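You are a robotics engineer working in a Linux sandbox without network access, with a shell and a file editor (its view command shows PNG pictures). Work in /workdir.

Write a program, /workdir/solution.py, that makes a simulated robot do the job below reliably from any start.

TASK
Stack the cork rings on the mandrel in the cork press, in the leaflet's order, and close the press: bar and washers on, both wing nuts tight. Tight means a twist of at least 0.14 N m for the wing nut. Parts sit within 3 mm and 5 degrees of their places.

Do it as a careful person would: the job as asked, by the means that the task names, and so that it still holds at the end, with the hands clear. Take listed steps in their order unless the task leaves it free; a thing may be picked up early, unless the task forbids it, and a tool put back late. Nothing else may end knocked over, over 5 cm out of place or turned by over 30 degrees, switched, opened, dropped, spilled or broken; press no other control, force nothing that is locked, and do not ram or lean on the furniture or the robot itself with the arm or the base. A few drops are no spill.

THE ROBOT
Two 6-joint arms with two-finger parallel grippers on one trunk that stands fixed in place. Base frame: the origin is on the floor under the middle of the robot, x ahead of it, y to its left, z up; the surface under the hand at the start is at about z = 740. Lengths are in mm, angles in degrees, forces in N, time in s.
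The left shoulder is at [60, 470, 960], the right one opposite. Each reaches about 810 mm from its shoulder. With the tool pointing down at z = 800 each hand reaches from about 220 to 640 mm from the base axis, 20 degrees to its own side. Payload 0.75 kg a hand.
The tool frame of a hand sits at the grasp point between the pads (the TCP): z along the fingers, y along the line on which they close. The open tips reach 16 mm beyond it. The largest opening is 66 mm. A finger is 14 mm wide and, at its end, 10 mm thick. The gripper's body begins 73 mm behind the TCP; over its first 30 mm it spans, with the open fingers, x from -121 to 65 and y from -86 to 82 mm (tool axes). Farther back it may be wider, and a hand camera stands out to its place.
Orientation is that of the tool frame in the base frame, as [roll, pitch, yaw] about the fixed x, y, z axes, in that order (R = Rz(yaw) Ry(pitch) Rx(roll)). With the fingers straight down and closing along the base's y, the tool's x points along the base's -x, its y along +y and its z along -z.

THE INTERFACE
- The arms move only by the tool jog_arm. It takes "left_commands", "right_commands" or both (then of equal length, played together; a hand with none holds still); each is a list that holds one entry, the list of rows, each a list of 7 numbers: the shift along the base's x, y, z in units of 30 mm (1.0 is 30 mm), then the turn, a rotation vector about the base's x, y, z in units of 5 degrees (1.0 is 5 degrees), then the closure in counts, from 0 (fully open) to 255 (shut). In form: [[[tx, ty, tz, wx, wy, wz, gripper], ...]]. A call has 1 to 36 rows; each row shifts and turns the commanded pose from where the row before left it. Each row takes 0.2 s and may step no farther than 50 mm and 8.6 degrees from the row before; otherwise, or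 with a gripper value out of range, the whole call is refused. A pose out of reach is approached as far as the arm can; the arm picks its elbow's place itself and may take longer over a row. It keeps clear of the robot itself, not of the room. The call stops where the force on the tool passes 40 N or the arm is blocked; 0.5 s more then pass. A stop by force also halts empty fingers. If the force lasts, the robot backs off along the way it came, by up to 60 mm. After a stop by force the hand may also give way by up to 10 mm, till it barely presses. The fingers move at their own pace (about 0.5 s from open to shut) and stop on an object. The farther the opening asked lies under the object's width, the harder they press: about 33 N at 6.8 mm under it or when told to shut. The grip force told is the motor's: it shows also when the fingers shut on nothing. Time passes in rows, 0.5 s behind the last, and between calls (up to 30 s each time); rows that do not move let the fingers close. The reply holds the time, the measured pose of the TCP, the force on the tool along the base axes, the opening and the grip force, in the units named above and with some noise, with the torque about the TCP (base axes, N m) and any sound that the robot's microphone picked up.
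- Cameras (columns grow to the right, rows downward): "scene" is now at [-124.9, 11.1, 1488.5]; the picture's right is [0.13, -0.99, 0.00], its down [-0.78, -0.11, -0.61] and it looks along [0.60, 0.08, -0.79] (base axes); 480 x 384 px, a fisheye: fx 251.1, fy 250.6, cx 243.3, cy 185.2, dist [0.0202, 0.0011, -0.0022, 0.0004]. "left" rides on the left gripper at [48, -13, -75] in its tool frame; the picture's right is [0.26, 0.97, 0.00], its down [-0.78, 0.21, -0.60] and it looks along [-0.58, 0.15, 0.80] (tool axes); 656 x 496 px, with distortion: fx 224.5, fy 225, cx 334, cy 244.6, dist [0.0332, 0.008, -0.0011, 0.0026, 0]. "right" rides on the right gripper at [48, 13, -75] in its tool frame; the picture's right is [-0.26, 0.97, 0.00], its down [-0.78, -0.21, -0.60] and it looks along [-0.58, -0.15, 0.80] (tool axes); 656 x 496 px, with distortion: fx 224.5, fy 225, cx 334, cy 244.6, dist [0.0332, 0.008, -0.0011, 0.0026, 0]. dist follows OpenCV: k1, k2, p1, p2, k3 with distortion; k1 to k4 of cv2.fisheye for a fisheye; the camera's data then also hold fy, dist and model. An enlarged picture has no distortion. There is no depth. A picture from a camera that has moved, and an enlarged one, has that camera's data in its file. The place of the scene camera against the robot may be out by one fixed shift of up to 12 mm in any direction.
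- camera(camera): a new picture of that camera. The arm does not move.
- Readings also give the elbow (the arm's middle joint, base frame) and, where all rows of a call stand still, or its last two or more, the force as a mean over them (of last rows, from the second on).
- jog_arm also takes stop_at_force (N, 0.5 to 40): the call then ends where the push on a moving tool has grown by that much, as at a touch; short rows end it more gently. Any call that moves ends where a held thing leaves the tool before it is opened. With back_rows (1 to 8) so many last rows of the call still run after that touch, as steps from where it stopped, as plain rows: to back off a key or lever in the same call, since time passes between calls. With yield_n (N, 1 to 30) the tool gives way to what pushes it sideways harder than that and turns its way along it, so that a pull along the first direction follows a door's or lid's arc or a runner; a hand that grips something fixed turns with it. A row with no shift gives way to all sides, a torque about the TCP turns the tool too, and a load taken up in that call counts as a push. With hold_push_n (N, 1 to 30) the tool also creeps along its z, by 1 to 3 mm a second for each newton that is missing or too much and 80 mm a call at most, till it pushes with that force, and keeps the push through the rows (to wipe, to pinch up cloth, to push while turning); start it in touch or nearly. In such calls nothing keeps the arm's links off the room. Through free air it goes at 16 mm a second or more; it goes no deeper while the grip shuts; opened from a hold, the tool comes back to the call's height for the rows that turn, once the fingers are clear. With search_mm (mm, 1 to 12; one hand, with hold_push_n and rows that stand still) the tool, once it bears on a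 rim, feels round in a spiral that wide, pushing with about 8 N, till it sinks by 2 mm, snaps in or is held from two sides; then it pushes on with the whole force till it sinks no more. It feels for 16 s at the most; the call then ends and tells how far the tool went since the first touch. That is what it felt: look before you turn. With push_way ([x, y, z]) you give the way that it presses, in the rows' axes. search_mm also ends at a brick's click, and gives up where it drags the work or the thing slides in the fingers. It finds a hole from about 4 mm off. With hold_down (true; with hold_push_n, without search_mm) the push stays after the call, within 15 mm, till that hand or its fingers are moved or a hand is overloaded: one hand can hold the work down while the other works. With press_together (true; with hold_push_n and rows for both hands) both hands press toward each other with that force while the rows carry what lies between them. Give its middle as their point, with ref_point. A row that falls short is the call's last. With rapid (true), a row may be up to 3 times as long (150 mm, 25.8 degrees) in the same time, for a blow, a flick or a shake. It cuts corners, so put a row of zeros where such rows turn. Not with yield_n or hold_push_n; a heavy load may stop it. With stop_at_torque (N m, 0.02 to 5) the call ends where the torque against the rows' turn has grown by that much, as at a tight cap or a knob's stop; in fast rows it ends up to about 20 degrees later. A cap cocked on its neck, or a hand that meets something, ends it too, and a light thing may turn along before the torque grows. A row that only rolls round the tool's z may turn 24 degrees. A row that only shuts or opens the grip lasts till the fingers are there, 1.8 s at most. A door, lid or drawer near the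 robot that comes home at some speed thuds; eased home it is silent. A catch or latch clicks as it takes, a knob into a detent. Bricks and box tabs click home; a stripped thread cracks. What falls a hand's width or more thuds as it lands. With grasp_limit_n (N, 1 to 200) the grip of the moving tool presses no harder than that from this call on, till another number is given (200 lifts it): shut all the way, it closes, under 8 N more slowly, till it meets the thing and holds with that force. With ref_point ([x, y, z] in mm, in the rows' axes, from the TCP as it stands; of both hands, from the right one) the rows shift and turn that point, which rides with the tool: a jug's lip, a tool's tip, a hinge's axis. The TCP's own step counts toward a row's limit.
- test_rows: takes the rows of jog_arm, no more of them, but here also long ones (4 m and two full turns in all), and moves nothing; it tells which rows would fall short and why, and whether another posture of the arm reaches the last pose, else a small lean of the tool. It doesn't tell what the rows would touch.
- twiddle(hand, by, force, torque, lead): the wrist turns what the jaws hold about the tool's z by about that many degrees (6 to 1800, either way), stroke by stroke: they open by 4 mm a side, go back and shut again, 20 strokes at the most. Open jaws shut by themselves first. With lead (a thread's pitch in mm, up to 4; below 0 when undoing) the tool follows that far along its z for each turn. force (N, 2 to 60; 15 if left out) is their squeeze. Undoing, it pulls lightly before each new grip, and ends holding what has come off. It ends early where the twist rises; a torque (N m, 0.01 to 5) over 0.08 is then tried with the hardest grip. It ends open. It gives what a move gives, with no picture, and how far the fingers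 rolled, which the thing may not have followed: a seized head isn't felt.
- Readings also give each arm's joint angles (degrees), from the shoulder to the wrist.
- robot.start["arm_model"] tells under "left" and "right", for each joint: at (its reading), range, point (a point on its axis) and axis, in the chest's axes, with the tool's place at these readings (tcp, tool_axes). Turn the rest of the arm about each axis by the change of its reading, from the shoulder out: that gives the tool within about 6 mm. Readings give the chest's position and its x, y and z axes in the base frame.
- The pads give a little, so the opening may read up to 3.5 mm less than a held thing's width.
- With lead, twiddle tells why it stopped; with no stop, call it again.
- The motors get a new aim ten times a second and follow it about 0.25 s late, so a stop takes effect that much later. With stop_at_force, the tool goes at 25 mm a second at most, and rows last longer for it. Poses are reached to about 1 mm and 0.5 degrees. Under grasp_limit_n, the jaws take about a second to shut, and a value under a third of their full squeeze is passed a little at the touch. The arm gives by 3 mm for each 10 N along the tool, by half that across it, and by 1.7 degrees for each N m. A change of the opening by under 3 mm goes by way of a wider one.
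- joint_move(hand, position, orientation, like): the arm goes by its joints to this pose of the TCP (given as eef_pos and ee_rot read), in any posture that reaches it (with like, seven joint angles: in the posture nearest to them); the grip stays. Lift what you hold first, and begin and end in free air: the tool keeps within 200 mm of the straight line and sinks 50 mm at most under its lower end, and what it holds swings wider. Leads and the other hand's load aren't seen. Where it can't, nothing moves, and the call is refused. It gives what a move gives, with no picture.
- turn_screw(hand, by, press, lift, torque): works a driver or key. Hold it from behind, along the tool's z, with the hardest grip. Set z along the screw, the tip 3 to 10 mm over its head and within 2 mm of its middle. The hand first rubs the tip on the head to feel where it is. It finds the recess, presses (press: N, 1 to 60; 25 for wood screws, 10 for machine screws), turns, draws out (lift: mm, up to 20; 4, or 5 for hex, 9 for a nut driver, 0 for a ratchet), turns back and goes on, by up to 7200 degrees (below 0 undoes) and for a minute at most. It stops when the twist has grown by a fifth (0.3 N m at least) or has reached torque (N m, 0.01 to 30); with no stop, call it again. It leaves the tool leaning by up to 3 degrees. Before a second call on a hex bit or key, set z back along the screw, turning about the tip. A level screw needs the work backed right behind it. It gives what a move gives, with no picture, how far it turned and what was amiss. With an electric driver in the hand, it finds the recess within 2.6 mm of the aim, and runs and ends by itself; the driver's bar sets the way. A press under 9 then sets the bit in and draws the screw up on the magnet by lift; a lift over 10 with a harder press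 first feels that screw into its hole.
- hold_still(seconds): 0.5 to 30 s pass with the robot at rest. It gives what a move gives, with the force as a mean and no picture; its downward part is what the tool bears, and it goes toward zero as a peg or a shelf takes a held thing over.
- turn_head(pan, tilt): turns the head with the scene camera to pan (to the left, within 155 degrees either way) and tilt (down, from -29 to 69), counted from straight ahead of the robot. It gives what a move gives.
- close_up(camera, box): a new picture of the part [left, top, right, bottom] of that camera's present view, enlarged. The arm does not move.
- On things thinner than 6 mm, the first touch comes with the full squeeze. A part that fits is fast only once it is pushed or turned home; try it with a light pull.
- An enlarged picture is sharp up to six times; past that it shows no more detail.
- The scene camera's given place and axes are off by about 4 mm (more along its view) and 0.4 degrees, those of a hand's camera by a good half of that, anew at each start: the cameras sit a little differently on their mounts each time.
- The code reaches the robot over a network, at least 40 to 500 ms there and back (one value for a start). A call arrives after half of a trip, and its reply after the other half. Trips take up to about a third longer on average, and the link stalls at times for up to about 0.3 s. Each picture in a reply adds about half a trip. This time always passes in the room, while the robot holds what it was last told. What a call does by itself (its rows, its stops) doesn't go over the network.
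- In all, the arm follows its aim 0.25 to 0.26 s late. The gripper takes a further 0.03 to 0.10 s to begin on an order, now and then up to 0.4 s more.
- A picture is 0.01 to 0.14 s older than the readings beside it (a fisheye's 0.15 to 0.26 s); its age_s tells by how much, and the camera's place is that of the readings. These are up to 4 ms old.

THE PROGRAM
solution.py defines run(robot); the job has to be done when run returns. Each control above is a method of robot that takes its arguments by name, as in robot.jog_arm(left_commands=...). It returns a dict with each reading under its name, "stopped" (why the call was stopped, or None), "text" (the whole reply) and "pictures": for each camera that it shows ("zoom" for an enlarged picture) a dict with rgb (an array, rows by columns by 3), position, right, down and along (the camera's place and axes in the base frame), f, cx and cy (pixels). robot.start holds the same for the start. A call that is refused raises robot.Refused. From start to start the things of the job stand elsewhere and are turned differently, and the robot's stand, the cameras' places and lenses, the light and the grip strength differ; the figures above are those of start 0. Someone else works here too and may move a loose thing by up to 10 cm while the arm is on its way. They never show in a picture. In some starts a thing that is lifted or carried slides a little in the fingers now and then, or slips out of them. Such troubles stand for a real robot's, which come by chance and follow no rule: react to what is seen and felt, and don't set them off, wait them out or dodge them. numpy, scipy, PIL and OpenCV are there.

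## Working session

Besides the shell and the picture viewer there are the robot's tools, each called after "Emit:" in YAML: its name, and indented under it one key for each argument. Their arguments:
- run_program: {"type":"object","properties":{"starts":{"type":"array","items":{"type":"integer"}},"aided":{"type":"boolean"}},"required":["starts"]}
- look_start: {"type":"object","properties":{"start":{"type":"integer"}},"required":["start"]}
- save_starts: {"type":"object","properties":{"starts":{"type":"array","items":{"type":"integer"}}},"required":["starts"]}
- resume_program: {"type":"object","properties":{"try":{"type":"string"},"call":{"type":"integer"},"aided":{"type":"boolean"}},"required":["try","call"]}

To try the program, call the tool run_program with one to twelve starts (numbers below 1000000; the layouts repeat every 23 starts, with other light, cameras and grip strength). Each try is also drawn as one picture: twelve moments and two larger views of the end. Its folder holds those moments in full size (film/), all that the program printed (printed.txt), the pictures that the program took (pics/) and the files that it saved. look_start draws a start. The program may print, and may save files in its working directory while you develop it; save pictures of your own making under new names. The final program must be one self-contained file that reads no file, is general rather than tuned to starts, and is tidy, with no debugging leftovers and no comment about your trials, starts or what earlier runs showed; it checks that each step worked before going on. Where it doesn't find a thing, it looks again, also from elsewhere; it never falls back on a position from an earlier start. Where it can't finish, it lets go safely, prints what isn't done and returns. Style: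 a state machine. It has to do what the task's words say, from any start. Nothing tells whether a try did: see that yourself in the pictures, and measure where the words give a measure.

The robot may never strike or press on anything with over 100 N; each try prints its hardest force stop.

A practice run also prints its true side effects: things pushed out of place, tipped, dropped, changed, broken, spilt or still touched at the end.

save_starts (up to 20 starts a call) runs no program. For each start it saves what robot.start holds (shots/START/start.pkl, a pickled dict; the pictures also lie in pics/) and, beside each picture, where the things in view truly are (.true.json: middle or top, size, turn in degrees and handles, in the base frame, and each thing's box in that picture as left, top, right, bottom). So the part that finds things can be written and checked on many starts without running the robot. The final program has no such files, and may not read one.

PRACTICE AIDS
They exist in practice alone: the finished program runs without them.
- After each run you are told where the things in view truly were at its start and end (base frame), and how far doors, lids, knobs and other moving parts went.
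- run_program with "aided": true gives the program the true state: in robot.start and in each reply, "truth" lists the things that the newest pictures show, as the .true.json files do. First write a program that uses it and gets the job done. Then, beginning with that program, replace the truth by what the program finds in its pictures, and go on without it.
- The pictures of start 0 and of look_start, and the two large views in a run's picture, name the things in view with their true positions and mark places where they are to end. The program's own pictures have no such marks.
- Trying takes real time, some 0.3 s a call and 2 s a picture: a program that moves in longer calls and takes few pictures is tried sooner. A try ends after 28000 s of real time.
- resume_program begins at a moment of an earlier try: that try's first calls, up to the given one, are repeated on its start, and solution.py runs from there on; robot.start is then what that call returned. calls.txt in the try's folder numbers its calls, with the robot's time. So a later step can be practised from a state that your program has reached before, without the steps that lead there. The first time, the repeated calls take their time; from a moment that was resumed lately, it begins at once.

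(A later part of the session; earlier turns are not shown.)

```bash
cd /workdir; ls; ls runs | tail -20; wc -l src/*.py; cat dev/x5.py dev/hooks.py dev/mk.sh dev/l.sh dev/lg.sh dev/q.sh
```

```text
__pycache__
dev
pics
runs
shots
solution.py
src
start0
026_start1
027_start1
028_start1
028_start10
028_start2
028_start3
029_start3
030_start23
030_start24
030_start26
030_start28
030_start33
030_start35
030_start39
030_start42
031_start23
031_start26
031_start35
031_start39
031_start42
   153 src/a_geometry.py
   181 src/b_shapes.py
   205 src/c_view.py
   365 src/d_survey.py
   185 src/e_kinematics.py
   354 src/f_arm.py
   480 src/g_plan.py
   197 src/h_hand.py
   539 src/i_job.py
  2659 total
def run(robot):
    CUR['limit'] = 4200
    robot = CUR['robot'] = Tap(robot); job = Job(robot)
    if int(robot.start['left_eef_pos'][0]) % 3 == 0: globals()['TIGHT'] = 0.9
    log('TIGHT', TIGHT)
    try: job.run()
    except Exception: log(traceback.format_exc()); print('CRASH')
    log('END', len(job.bench.placed), job.done, 'real', time.time() - T0, 'cpu', time.process_time(), 'mem', resource.getrusage(resource.RUSAGE_SELF).ru_maxrss)


# ===== dev hooks =====
import pickle, os, time, resource, glob, traceback
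np.set_printoptions(precision=2, suppress=True, linewidth=220)
T0 = time.time()
class Tap:
    def __init__(self, robot, n=0): self._r, self.n, self.t, self.last = robot, n, 0, None
    def __getattr__(self, name):
        f = getattr(self._r, name)
        if name in ('start', 'Refused'): return f
        def call(**kw):
            if time.time() - T0 > CUR.get('limit', 2700): raise SystemError('time limit')
            self.n += 1; r = f(**kw); self.t = r.get('t', self.t); self.last = r
            extra = {k: v for k, v in r.items() if k not in ('t', 'text', 'pictures', 'truth') and not k.startswith(('left', 'right', 'chest', 'head')) and 'times;' not in k and k != 'taken' and 'so far' not in k and v is not None}
            extra.update({l: '' for l in r['text'].splitlines() if l.split(':')[0] not in r and not l.startswith(('picture', 'Picture'))} if not r.get('pictures') else {})
            if extra: log('   !', name, str(extra)[:300])
            if CUR.get('trace') and name == 'jog_arm':
                s = CUR['trace']; rows = np.array(kw[s + '_commands'][0]) if s + '_commands' in kw else np.zeros((1, 7))
                log('      >', len(rows), rows.sum(0)[:6] * [30, 30, 30, 5, 5, 5], '->', np.array(r[s + '_eef_pos']), np.array(r[s + '_joint angles'])[[0, 1, 3, 4, 5, 6]])
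            return r
        return call
CUR = {}
def log(*a):
    r = CUR.get('robot')
    with open('log.txt', 'a') as f: print(f'[{r.n if r else 0} {r.t if r else 0:.0f}s]', *[round(float(x), 2) if isinstance(x, (float, np.floating)) else x for x in a], file=f)
def save(job, tag):
    if not isinstance(tag, str):
        if tag.name not in ('CHOOSE', 'TIGHTEN', 'SWEEP', 'FINISH'): return
        tag = tag.name
    class P(pickle.Pickler):
        def persistent_id(self, o):
            if o is job.robot: return 'robot'
            if isinstance(o, Trouble): return 'None'
            if isinstance(o, type) and globals().get(o.__name__) is o: return o.__name__
            if isinstance(o, np.ndarray) and o.ndim == 3 and o.dtype == np.uint8: return 'img%d,%d' % o.shape[:2]
    os.makedirs('ck', exist_ok=True)
    with open(f'ck/{job.robot.n:04d}_{tag}.pkl', 'wb') as f: P(f).dump(job)
def load(robot, path):
    path = sorted(glob.glob('/workdir/runs/' + path))[-1]
    c = CUR['robot'] = Tap(robot, int(os.path.basename(path)[:4]))
    class U(pickle.Unpickler):
        def persistent_load(self, k): return c if k == 'robot' else None if k == 'None' else np.zeros((*eval(k[3:]), 3), np.uint8) if k.startswith('img') else globals()[k]
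    job = U(open(path, 'rb')).load()
    for a in job.arms:
        if f'{a.side}_opening' in robot.start: a.read(robot.start)
    return job
def shot(view, things, tag, gamma=0.8):
    im = (255 * (view.rgb / 255.) ** gamma).astype(np.uint8)
    for i, t in enumerate(things):
        if t is None: continue
        for u in view.outline(t.shape, t.pose, solids_of([x for x in things if x is not None], t))[1]: cv2.circle(im, tuple(np.round(u * 8).astype(int)), 6, ((0,255,255),(255,0,255),(0,255,0))[i % 3], -1, cv2.LINE_AA, 3)
    os.makedirs('ov', exist_ok=True); cv2.imwrite(f'ov/{CUR["robot"].n:04d}_{tag.replace(" ", "")}.jpg', im[..., ::-1])
def record(arm, start, postures, lead, touch):
    with open('leads.txt', 'a') as f: print(CUR['robot'].n, SIDES[arm.side], int(touch), *np.round(np.r_[start, postures[-1], arm.q, lead, wrap(solve(arm.side, arm.aim) - arm.q), arm.calibration.weight_torques(arm.q), arm.bearing], 2), file=f)
#!/bin/bash
# usage: mk.sh main.py
cat /workdir/src/[a-y]_*.py "$@" > /workdir/solution.py; python3 -m py_compile /workdir/solution.py && wc -l /workdir/solution.py
#!/bin/bash
# usage: l.sh run from to [width]
awk -v a=$2 -v b=$3 '{n=substr($1,2)+0; if ($1 !~ /^\[[0-9]+$/) {if (p) print; next}; p=(n>=a && n<=b); if (p) print}' /workdir/runs/$1/log.txt | grep -v "{'stops so far\|{'taken'\|register \|    -> \|STATE " | sed -E 's/ +/ /g; s/\[ /[/g; s/ \]/]/g; s/^\[([0-9]+) [0-9]+s\]/\1/; s/the force on the tool passed.*/FORCE/' | cut -c1-${4:-170}
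#!/bin/bash
# usage: lg.sh runprefix  -> brief
for d in /workdir/runs/$1*; do echo "== $d"; grep -E "TROUBLE|Traceback|Error|END |TURNED| ! " $d/log.txt | grep -v "taken.: ..}" | cut -c1-${2:-170} | head -${3:-14}; done
#!/bin/bash
awk -v a=$2 -v b=$3 '$1>=a && $1<=b {printf "%s %s %s | %s %s %s %s %s %s | want %.1f %.1f %.1f %.1f %.1f %.1f | got %.1f %.1f %.1f %.1f %.1f %.1f | lag %.1f %.1f %.1f %.1f %.1f %.1f| %s\n",$1,$2,$3,$4,$5,$6,$7,$8,$9,$10-$4,$11-$5,$12-$6,$13-$7,$14-$8,$15-$9,$16-$4,$17-$5,$18-$6,$19-$7,$20-$8,$21-$9,$28,$29,$30,$31,$32,$33,$NF}' /workdir/runs/$1/leads.txt
```

```bash
cd /workdir; cat src/a_geometry.py src/b_shapes.py src/e_kinematics.py
```

```text
import math
from collections import Counter
from dataclasses import dataclass, replace
from enum import Enum, auto
from functools import cache, cached_property
from itertools import product
from operator import itemgetter

import cv2
import numpy as np
from scipy.spatial import ConvexHull, KDTree
from scipy.spatial.transform import Rotation

# ---------------------------------------------------------------------------------------------
# Geometry. Lengths are in mm, angles in degrees; a pose is a 4 x 4 matrix.
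# ---------------------------------------------------------------------------------------------

UP = np.array([0.0, 0.0, 1.0])


def unit(v):
    return v / (np.linalg.norm(v, axis=-1, keepdims=True) + 1e-12)


def rot(vector):
    """The rotation matrix of a rotation vector."""
    return cv2.Rodrigues(np.radians(np.asarray(vector, float)))[0]


def rotvec(matrix):
    return Rotation.from_matrix(matrix).as_rotvec(degrees=True)


def rot_y(angle):
    c, s = math.cos(math.radians(angle)), math.sin(math.radians(angle))
    return np.array([[c, 0, s], [0, 1, 0], [-s, 0, c]])


def rot_z(angle):
    c, s = math.cos(math.radians(angle)), math.sin(math.radians(angle))
    return np.array([[c, -s, 0], [s, c, 0], [0, 0, 1]])


def swing(a, b):
    """The smallest rotation that turns direction a into direction b."""
    return rot(unit(np.cross(a, b) + [1e-9, 0, 0]) * angle_between(a, b))


def angle_between(a, b):
    return math.degrees(math.acos(max(-1, min(1, np.dot(a, b) / math.sqrt(np.dot(a, a) * np.dot(b, b))))))


def heading(v):
    return math.degrees(math.atan2(v[1], v[0]))


def wrap(angle, period=360):
    return (angle + period / 2) % period - period / 2


def frame(origin=(0, 0, 0), axes=None):
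    pose = np.eye(4)
    pose[:3, 3] = origin
    if axes is not None:
        pose[:3, :3] = axes
    return pose


def inverse(pose):
    return frame(-pose[:3, 3] @ pose[:3, :3], pose[:3, :3].T)


def apply(pose, points):
    return np.asarray(points, float) @ pose[:3, :3].T + pose[:3, 3]


def shifted(pose, shift):
    return frame(pose[:3, 3] + shift, pose[:3, :3])


def nudged(pose, x):
    """The pose shifted by x[:3] and turned about its own origin by x[3:6]."""
    return frame(pose[:3, 3] + x[:3], rot(x[3:6]) @ pose[:3, :3])


def difference(pose, base):
    """The nudge that takes base to pose."""
    return np.r_[pose[:3, 3] - base[:3, 3], rotvec(pose[:3, :3] @ base[:3, :3].T)]


def span(a, b):
    """The level distance between two points."""
    return float(np.hypot(a[0] - b[0], a[1] - b[1]))


def jacobian(function, x, steps):
    base = function(x)
    columns = [(function(x + step * e) - base) / step for e, step in zip(np.eye(len(x)), steps)]
    return base, np.stack(columns, -1)


class Solid:
    """A convex body, held as its corners, its outward face planes and the directions of its edges."""

    def __init__(self, corners, planes=None, ways=None):
        self.corners = np.asarray(corners, float)
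        if planes is None:
            planes = np.unique(ConvexHull(self.corners).equations.round(6), axis=0)
            on = np.abs(self.corners @ planes[:, :3].T + planes[:, 3]) < 0.01
            a, b = np.nonzero(np.triu(on.T.astype(int) @ on > 1, 1))
            ways = unit(np.cross(planes[a, :3], planes[b, :3]))
            ways = ways[~np.triu(np.abs(ways @ ways.T) > 0.999, 1).any(0)]
        self.planes, self.ways = planes, ways
        self.low, self.high = self.corners.min(0), self.corners.max(0)

    @cached_property
    def middle(self):
        return (self.low + self.high) / 2

    @cached_property
    def radius(self):
        return np.linalg.norm(self.corners - self.middle, axis=1).max()

    def at(self, pose):
        planes = self.planes.copy()
        planes[:, :3] = self.planes[:, :3] @ pose[:3, :3].T
        planes[:, 3] -= planes[:, :3] @ pose[:3, 3]
        return Solid(apply(pose, self.corners), planes, self.ways @ pose[:3, :3].T)

    def gap(self, other):
        """A lower bound of the distance to another solid; below zero where they overlap."""
        gap = max((b.corners @ a.planes[:, :3].T + a.planes[:, 3]).min(0).max()
                  for a, b in ((self, other), (other, self)))
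        if -20 < gap < 6:
            across = np.cross(self.ways[:, None], other.ways).reshape(-1, 3)
            across = unit(across[np.abs(across).sum(1) > 0.01]).T
            a, b = self.corners @ across, other.corners @ across
            gap = max(gap, (a.min(0) - b.max(0)).max(), (b.min(0) - a.max(0)).max())
        return gap

    def holds(self, point):
        return (self.planes[:, :3] @ point + self.planes[:, 3]).max() < 0

    def hides(self, eye, points, skin=0.25):
        """Which points lie behind or inside this solid, seen from the eye."""
        height = self.planes[:, :3] @ eye + self.planes[:, 3] + skin
        rate = (points - eye) @ self.planes[:, :3].T + 1e-12
        crossing = -height / rate
        enter = np.where(rate < 0, crossing, 0).max(1)
        leave = np.where(rate > 0, crossing, 1).min(1)
        return np.maximum(enter, 0) < np.minimum(leave, 1)


# ---------------------------------------------------------------------------------------------
# The shapes of the things: solids to keep clear of, and edges to find in pictures.
# ---------------------------------------------------------------------------------------------

def segment(a, b, step):
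    """Edge samples (point, tangent) along a straight line."""
    a, b = np.asarray(a, float), np.asarray(b, float)
    count = max(1, round(np.linalg.norm(b - a) / step))
    share = (np.arange(count) + 0.5) / count
    return np.stack([a + share[:, None] * (b - a), np.tile(unit(b - a), (count, 1))], 1)


def circle(radius, centre, count):
    """Edge samples (point, tangent) round a level circle."""
    angles = 2 * np.pi * np.arange(count) / count
    c, s = np.cos(angles), np.sin(angles)
    return np.stack([radius * np.c_[c, s, 0 * c] + centre, np.c_[-s, c, 0 * c]], 1)


class Shape:
    """Boxes, upright cylinders and holes in a thing's own frame."""

    def __init__(self, step):
        self.step, self.solids, self.rods, self.bevels = step, [], [], []
        self.lines = np.zeros((0, 2, 3))

    def draw(self, *samples):
        self.lines = np.concatenate([self.lines, *samples])
        return self

    def prism(self, lower, upper, drawn=True):
        self.solids.append(Solid(np.r_[lower, upper]))
        for i in range(len(lower) if drawn else 0):
            self.draw(*(segment(a, b, self.step) for a, b in
                        ((lower[i - 1], lower[i]), (upper[i - 1], upper[i]), (lower[i], upper[i]))))
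        return self

    def box(self, xs, ys, zs, drawn=True):
        outline = [(xs[0], ys[0]), (xs[1], ys[0]), (xs[1], ys[1]), (xs[0], ys[1])]
        return self.prism(*(np.array([(x, y, z) for x, y in outline], float) for z in zs), drawn)

    def round(self, radius, centre):
        return circle(radius, centre, max(24, round(6.3 * radius / min(self.step, 2))))

    def rim(self, radius, z, x=0, y=0):
        return self.draw(self.round(radius, [x, y, z]))

    def cylinder(self, radius, zs, x=0, y=0, bevels=(0, 0)):
        """An upright cylinder, its ends bevelled by so much; an end whose bevel is None isn't drawn."""
        foot, ends = np.array([x, y, 0.0]), []
        for z, bevel, side in zip(zs, bevels, (-1, 1)):
            ends.append(z - side * (bevel or 0))
            if bevel == 0:
                self.rim(radius, z, x, y)
            elif bevel:
                self.bevels.append((self.round(radius, foot + ends[-1] * UP), bevel, side))
        self.solids.append(Solid(np.concatenate([circle(radius, foot + z * UP, 16)[:, 0] for z in ends])))
        self.rods.append((foot, radius, ends))
        return self

    def edges(self, eye):
        """All edge samples, with the cylinders' flanks and bevels as an eye in the shape's frame sees them."""
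        edges = [self.lines]
        for foot, radius, zs in self.rods:
            distance = span(eye, foot)
            if distance > 1.2 * radius and zs[1] - zs[0] > 2 * self.step:
                for side in (-1, 1):
                    turn = heading(eye - foot) + side * np.degrees(np.arccos(radius / distance))
                    point = foot + rot_z(turn)[:, 0] * radius
                    edges.append(segment(point + zs[0] * UP, point + zs[1] * UP, self.step))
        for outer, bevel, side in self.bevels:
            outward, toward = outer[:, 1, [1, 0, 2]] * [1, -1, 0], eye - outer[:, 0]
            flank, end = (outward * toward).sum(1), side * toward[:, 2]
            inner = np.stack([outer[:, 0] + bevel * (side * UP - outward), outer[:, 1]], 1)
            edges += [outer[((flank > 0) != (flank + end > 0)) | (flank > 0) & (end > 0)],
                      inner[(flank + end > 0) != (end > 0)]]
        return np.concatenate(edges)


TABLE = 740.0
BLOCK_TOP, STUD_TOP, STUD_Y = 30.0, 186.0, 58.0   # in the press's frame, which lies on the table
ROD, HOLE_DEPTH = 3.16, 26.0                      # the mandrel's radius, and how deep it stands in the press
STAND = np.array([66.8, -70.5, 8.0])              # the mandrel's foot in the parts board's frame
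HEIGHT = {"burl": 12.7, "plain": 12.7, "red": 6.35, "green": 6.35,
          "washer": 2.0, "nut": 9.0, "bar": 14.0, "mandrel": 176.0}
RINGS = ("burl", "plain", "red", "green")
FIXTURES = ("press", "ring board", "parts board", "leaflet")


def disc_shape(radius, height, bore, bevel):
    shape = Shape(1.5).cylinder(radius, (-height / 2, height / 2), bevels=(bevel, bevel))
    return shape.rim(bore, height / 2).rim(bore, -height / 2)


def nut_shape():
    shape = disc_shape(7.49, HEIGHT["nut"], 4.98, 0.49)
    wing = [(7.08, -2.68), (14.95, 1.92), (18.71, 9.55), (16.66, 14.45), (12.5, 14.45), (7.08, 4.72)]
    crest = [(12.57, -1.07), (16.6, -1.07), (16.6, 1.07), (12.57, 1.07)]
    for side in (-1, 1):
        faces = [np.array([(side * r, y, z) for r, z in wing]) for y in (-1.72, 1.72)]
        top = np.array([(side * r, y, 14.67) for r, y in crest])
        shape.prism(*faces, drawn=False).draw(*(segment(top[k - 1], top[k], 0.9) for k in range(4)))
        shape.draw(*(segment(face[k], face[k + 1], 1.3) for face in faces for k in (0, 1, 2, 4)))
    return shape


def bar_shape():
    shape = Shape(3).box((-15, 15), (-78, 78), (-6.8, 6.8))
    for y in (-STUD_Y, 0, STUD_Y):
        shape.rim(4.65, 6.8, 0, y).rim(4.65, -6.8, 0, y)
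    return shape


def press_shape():
    shape = Shape(4).box((-38, 38), (-105, 105), (0.5, 4)).box((-30, 30), (-80, 80), (4, BLOCK_TOP))
    for side in (-1, 1):
        shape.cylinder(3.9, (BLOCK_TOP, STUD_TOP), 0, side * STUD_Y, (0, 0.9))
        shape.rim(3.45, 4.7, 24, side * 93).rim(3.45, 4.7, -24, side * 93)
    return shape.rim(3.8, BLOCK_TOP)


def ring_board_shape():
    shape = Shape(4).box((-97.5, 97.5), (-120, 120), (0, 8))
    for x in (-66, 0, 66):
        for y in (-90, -30, 30, 90):
            shape.cylinder(8.6, (8, 13.3), x, y).box((x - 2, x + 2), (y - 2, y + 2), (13, 17), drawn=False)
    return shape


def parts_board_shape():
    shape = Shape(4).box((-97.5, 97.5), (-105, 105), (0, 8)).cylinder(12.9, (8, 35), *STAND[:2])
    for y in (55, -15.2):
        shape.box((0.8, 46.8), (y - 3.9, y + 3.9), (8, 15.2))
    for y in (75, 30):
        shape.cylinder(6.6, (8, 15.1), -54.7, y).box((-57, -52.5), (y - 2, y + 2), (15, 19), drawn=False)
    return shape


def leaflet_shape():
    side = [(0, 0), (0, 8), (160, 255), (200, 255), (200, 0)]
    return Shape(10).prism(*(np.array([(x, y, z) for x, z in side], float) for y in (-215, 215)), drawn=False)


SHAPES = {**{kind: disc_shape(15.875, HEIGHT[kind], 4.45, 0.5) for kind in RINGS},
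          "washer": disc_shape(11.93, HEIGHT["washer"], 4.69, 0.22), "nut": nut_shape(), "bar": bar_shape(),
          "mandrel": Shape(2.5).cylinder(ROD, (-88, 88), bevels=(1.2, 1.2)),
          "stand": Shape(2).cylinder(ROD, (-61, 88), bevels=(None, 1.2)).cylinder(13.05, (-88, -61)),
          "hole": Shape(0.5).rim(3.8, 0),
          "rod top": Shape(1.5).cylinder(ROD, (-25, 0), bevels=(None, 1.2)),
          "stud top": Shape(1.0).cylinder(3.9, (-8, 0), bevels=(None, 0.9)),
          "press": press_shape(), "ring board": ring_board_shape(),
          "parts board": parts_board_shape(), "leaflet": leaflet_shape()}


@dataclass(frozen=True, eq=False)
class Thing:
    kind: str
    pose: np.ndarray
    score: float = 1.0

    @property
    def shape(self):
        return SHAPES[self.kind]

    @property
    def place(self):
        return self.pose[:3, 3]

    @property
    def tilt(self):
        return angle_between(self.pose[:3, 2], UP)

    @cached_property
    def solids(self):
        return [solid.at(self.pose) for solid in self.shape.solids]


def solids_of(things, but=None):
    return [solid for thing in things if thing is not but for solid in thing.solids]


# ---------------------------------------------------------------------------------------------
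# The arm's kinematics, and how its true pose differs from its readings.
# ---------------------------------------------------------------------------------------------

SIDES = {"left": 1, "right": -1}
UPPER_ARM, FOREARM, HAND = np.array([59.55, 0, 300]), 300.0, 199.7
JOINT_LOW, JOINT_HIGH = np.array([-100, -95, 26, -160, 15, -165]), np.array([100, 68, 170, 160, 118, 165])


def shoulder(side):
    return np.array([60.0, 470.0 * SIDES[side], 960.0])


def links(side, q):
    """The frames of the upper arm, the forearm and the tool at the joint angles q."""
    upper = frame(shoulder(side), rot_z(q[0]) @ rot_y(q[1]))
    fore = upper @ frame(UPPER_ARM, rot_y(q[2]) @ rot_z(q[3]))
    return upper, fore, fore @ frame(FOREARM * UP, rot_y(q[4]) @ rot_z(q[5])) @ frame(HAND * UP)


def forward(side, q):
    return links(side, q)[2]


def solve(side, pose):
    """The joint angles for a tool pose; the arm stretched toward it if it is out of reach."""
    wrist = pose[:3, 3] - HAND * pose[:3, 2] - shoulder(side)
    a, d = np.linalg.norm(UPPER_ARM), np.linalg.norm(wrist)
    lean = angle_between(wrist, UP)
    inner, outer = (math.degrees(math.acos(max(-1, min(1, (u * u + d * d - v * v) / (2 * u * d)))))
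                    for u, v in ((a, FOREARM), (FOREARM, a)))
    pitch = lean - inner - angle_between(UPPER_ARM, UP)
    hand = (rot_z(heading(wrist)) @ rot_y(lean + outer)).T @ pose[:3, :3]
    return np.array([heading(wrist), pitch, lean + outer - pitch, heading(hand[:, 2]),
                     angle_between(hand[:, 2], UP), heading([-hand[2, 0], hand[2, 1]])])


def strain(q, leeway=0):
    """What a posture costs: near zero when it is easy, infinite beyond the joints' ranges."""
    slack = np.minimum(q - JOINT_LOW, JOINT_HIGH - q) + leeway
    if slack.min() < 0:
        return np.inf
    return np.exp(-slack / 8).sum() + 2 * np.exp(-slack[2] / 12) + (q[3] / 150) ** 2 + (q[5] / 220) ** 2


def pointing(azimuth, tilt):
    """Tool axes that point down and, by tilt, toward the azimuth, with the hand's camera trailing."""
    return rot_z(azimuth) @ rot_y(180 - tilt)


class Calibration:
    """A Kalman filter for where one hand and its camera truly are, given the arm's readings."""

    OFFSET, SAG, BASE, MOUNT, LOCAL = (slice(6 * k, 6 * k + 6) for k in range(5))
    SPREAD = np.array([3, 3, 3, 3, 3, 3, 0.01, 0.6, 0.8, 2, 2, 2, 12, 12, 8, 0.2, 0.2, 0.01,
                       2.5, 2.5, 2.5, 0.22, 0.22, 0.22, 0.6, 0.6, 0.6, 0.15, 0.15, 0.15])
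    PICTURE_NOISE = np.diag([0.4, 0.4, 0.4, 0.1, 0.1, 0.1]) ** 2

    def __init__(self, side, mount):
        self.side, self.mount = side, mount
        self.x, self.covariance = np.zeros(30), np.diag(self.SPREAD ** 2)
        self.posture = np.zeros(6)

    def weight_torques(self, q):
        upper, fore, tool = links(self.side, q)
        wrist = apply(fore, FOREARM * UP)
        pitch_axis = (tool[:3, :3] @ rot_z(-q[5]))[:, 1]
        joints = [(upper[:3, 3], upper[:3, 1]), (fore[:3, 3], upper[:3, 1]),
                  (wrist, fore[:3, 2]), (wrist, pitch_axis), (wrist, tool[:3, 2])]
        masses = [(apply(tool, [-20, 0, -110]), 0.7), ((fore[:3, 3] + wrist) / 2, 0.6),
                  (apply(upper, UPPER_ARM / 2), 0.8)]
        return np.array([0] + [sum(0.0098 * mass * (axis[1] * (place - point)[0] - axis[0] * (place - point)[1])
                                   for place, mass in masses[:count])
                               for (point, axis), count in zip(joints, (3, 2, 1, 1, 1))])

    def tool(self, q, x=None):
        """The true tool pose at the joint readings q."""
        x = self.x if x is None else x
        pose = forward(self.side, q + x[self.OFFSET] + x[self.SAG] * self.weight_torques(q))
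        base = frame(shoulder(self.side))
        return nudged(nudged(base, x[self.BASE]) @ inverse(base) @ pose, x[self.LOCAL] * self.kinship(q))

    def camera(self, q, x=None):
        x = self.x if x is None else x
        return self.tool(q, x) @ nudged(self.mount, x[self.MOUNT])

    def joints(self, pose, rounds=4):
        """The joint readings at which the tool truly has that pose."""
        q = solve(self.side, pose)
        for _ in range(rounds):
            q = solve(self.side, nudged(forward(self.side, q), difference(pose, self.tool(q))))
        return q

    def kinship(self, q):
        """How much of the small error that was last seen still holds at the posture q."""
        return np.exp(-np.sum(((q - self.posture) / 45) ** 2))

    def expect(self, q):
        """Move on to the posture q: the camera's slope by the parameters and its pose's covariance."""
        kept = np.ones(30)
        kept[self.LOCAL], self.posture = min(self.kinship(q), 0.97), q
        self.x = self.x * kept
        self.covariance = self.covariance * np.outer(kept, kept) + np.diag((1 - kept ** 2) * self.SPREAD ** 2)
        camera = self.camera(q)
        slope = jacobian(lambda x: difference(self.camera(q, x), camera), self.x, np.full(30, 0.01))[1]
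        return slope, slope @ self.covariance @ slope.T + self.PICTURE_NOISE

    def learn(self, slope, miss, noise):
        gain = self.covariance @ slope.T @ np.linalg.inv(slope @ self.covariance @ slope.T + noise)
        self.x = self.x + gain @ miss
        self.covariance = self.covariance - gain @ slope @ self.covariance

    def register_mount(self, items, offsets):
        """Learn from (view, finger) pairs, each finger at its offset from the tool; tells whether they fit."""
        view, fits = items[0][0], []
        _, pixels, normals = map(np.concatenate, zip(*(view.outline(shape, offset)
                                                       for (_, shape), offset in zip(items[:2], offsets))))
        peak = np.subtract(cv2.minMaxLoc(blur(view.votes(pixels, normals, 90), 3))[3], 90)
        across = -self.mount[:3, :2] @ peak / view.scale(np.zeros(3))
        for depth in (-4, 0, 4):
            guess = np.r_[across + depth * self.mount[:3, 2], 0, 0, 0]
            fit = snap(items, lambda x: [self.mount @ inverse(nudged(self.mount, guess + x)) @ offset
                                         for offset in offsets], [3, 3, 3, 0.2, 0.2, 0.2], (14, 9, 6, 4, 3, 2))
            fits.append((fit, guess + fit.x))
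        fit, mount = max(fits, key=lambda f: f[0].score)
        if fit.score > 0.4:
            self.learn(np.eye(30)[self.MOUNT], mount - self.x[self.MOUNT],
                       np.linalg.inv(fit.information / 20 + 1e-3 * np.eye(6)))
        return fit.score > 0.4

    def register(self, view, q, landmarks, solids):
        """Learn from a wide picture of known things, if they are recognised.

        Gives the small motion that still takes them to where this picture shows them, or None.
        """
        slope, covariance = self.expect(q)
        view.pose = self.camera(q)
        fit, pose = find_camera(view, covariance, landmarks, solids)
        if fit is None:
            return None
        noise = np.linalg.inv(fit.information / 12 + 1e-4 * np.eye(6)) + self.PICTURE_NOISE
        miss = difference(pose, view.pose)
        if miss @ np.linalg.solve(covariance + noise, miss) > 60:
            return None
        self.learn(slope, miss, noise)
        view.pose = self.camera(q)
        return view.pose @ inverse(pose)


def find_camera(view, covariance, landmarks, solids):
    """The camera pose, within that covariance, from which the landmarks meet the picture's edges."""
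    seen = [(thing, view.outline(thing.shape, thing.pose, solids, border=25)) for thing in landmarks]
    seen = [(thing, outline) for thing, outline in seen if len(outline[0]) > 10]
    if not seen:
        return None, None
    points = np.concatenate([apply(thing.pose, outline[0]) for thing, outline in seen]) - view.eye
    a, b = np.concatenate([outline[2] for _, outline in seen]).T
    chance = np.random.default_rng(0)
    some = chance.permutation(len(points))[:300]
    points, twice = points[some], np.c_[a * a - b * b, 2 * a * b][some]
    root = np.linalg.cholesky(covariance).T
    doubt = np.radians(np.sqrt(np.trace(covariance[3:, 3:]))) * view.focal[0]
    trials, start = np.zeros((1, 6)), view.pose
    for blurring, spread, count in ((3, 1.2, 8000), (2, 3 / doubt, 3000), (1, 1.5 / doubt, 1500))[int(doubt < 4):]:
        if doubt > 1.5:
            spread = 1.2 if len(trials) == 1 else min(spread, 0.5)
            trials = trials[chance.integers(len(trials), size=count)] + spread * chance.normal(size=(count, 6)) @ root
            grain, scores = blur(view.grain, blurring), []
            for lot in np.split(trials, count // 250):
                axes = Rotation.from_rotvec(lot[:, 3:], degrees=True).as_matrix() @ start[:3, :3]
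                met = view.sample(grain, view.pixel((points - lot[:, None, :3]) @ axes))
                scores.extend(np.maximum((met * twice).sum(2), 0).sum(1))
            trials = trials[np.argsort(scores)[:-41:-1]]
    sigma, fits = 2 * np.sqrt(np.diag(covariance)), []
    for trial in trials[:30:10]:
        view.pose = nudged(start, trial)
        fit = snap([(view, thing.shape) for thing, _ in seen],
                   lambda x: [view.pose @ inverse(nudged(view.pose, x)) @ thing.pose for thing, _ in seen],
                   sigma, (4, 2.5, 1.5) if doubt > 4 else (2, 1.5), solids)
        fits.append((fit, nudged(view.pose, fit.x)))
    view.pose = start
    fit, pose = max(fits, key=lambda f: f[0].evidence)
    return (fit, pose) if fit.score > 0.33 and fit.count > 80 else (None, None)
```

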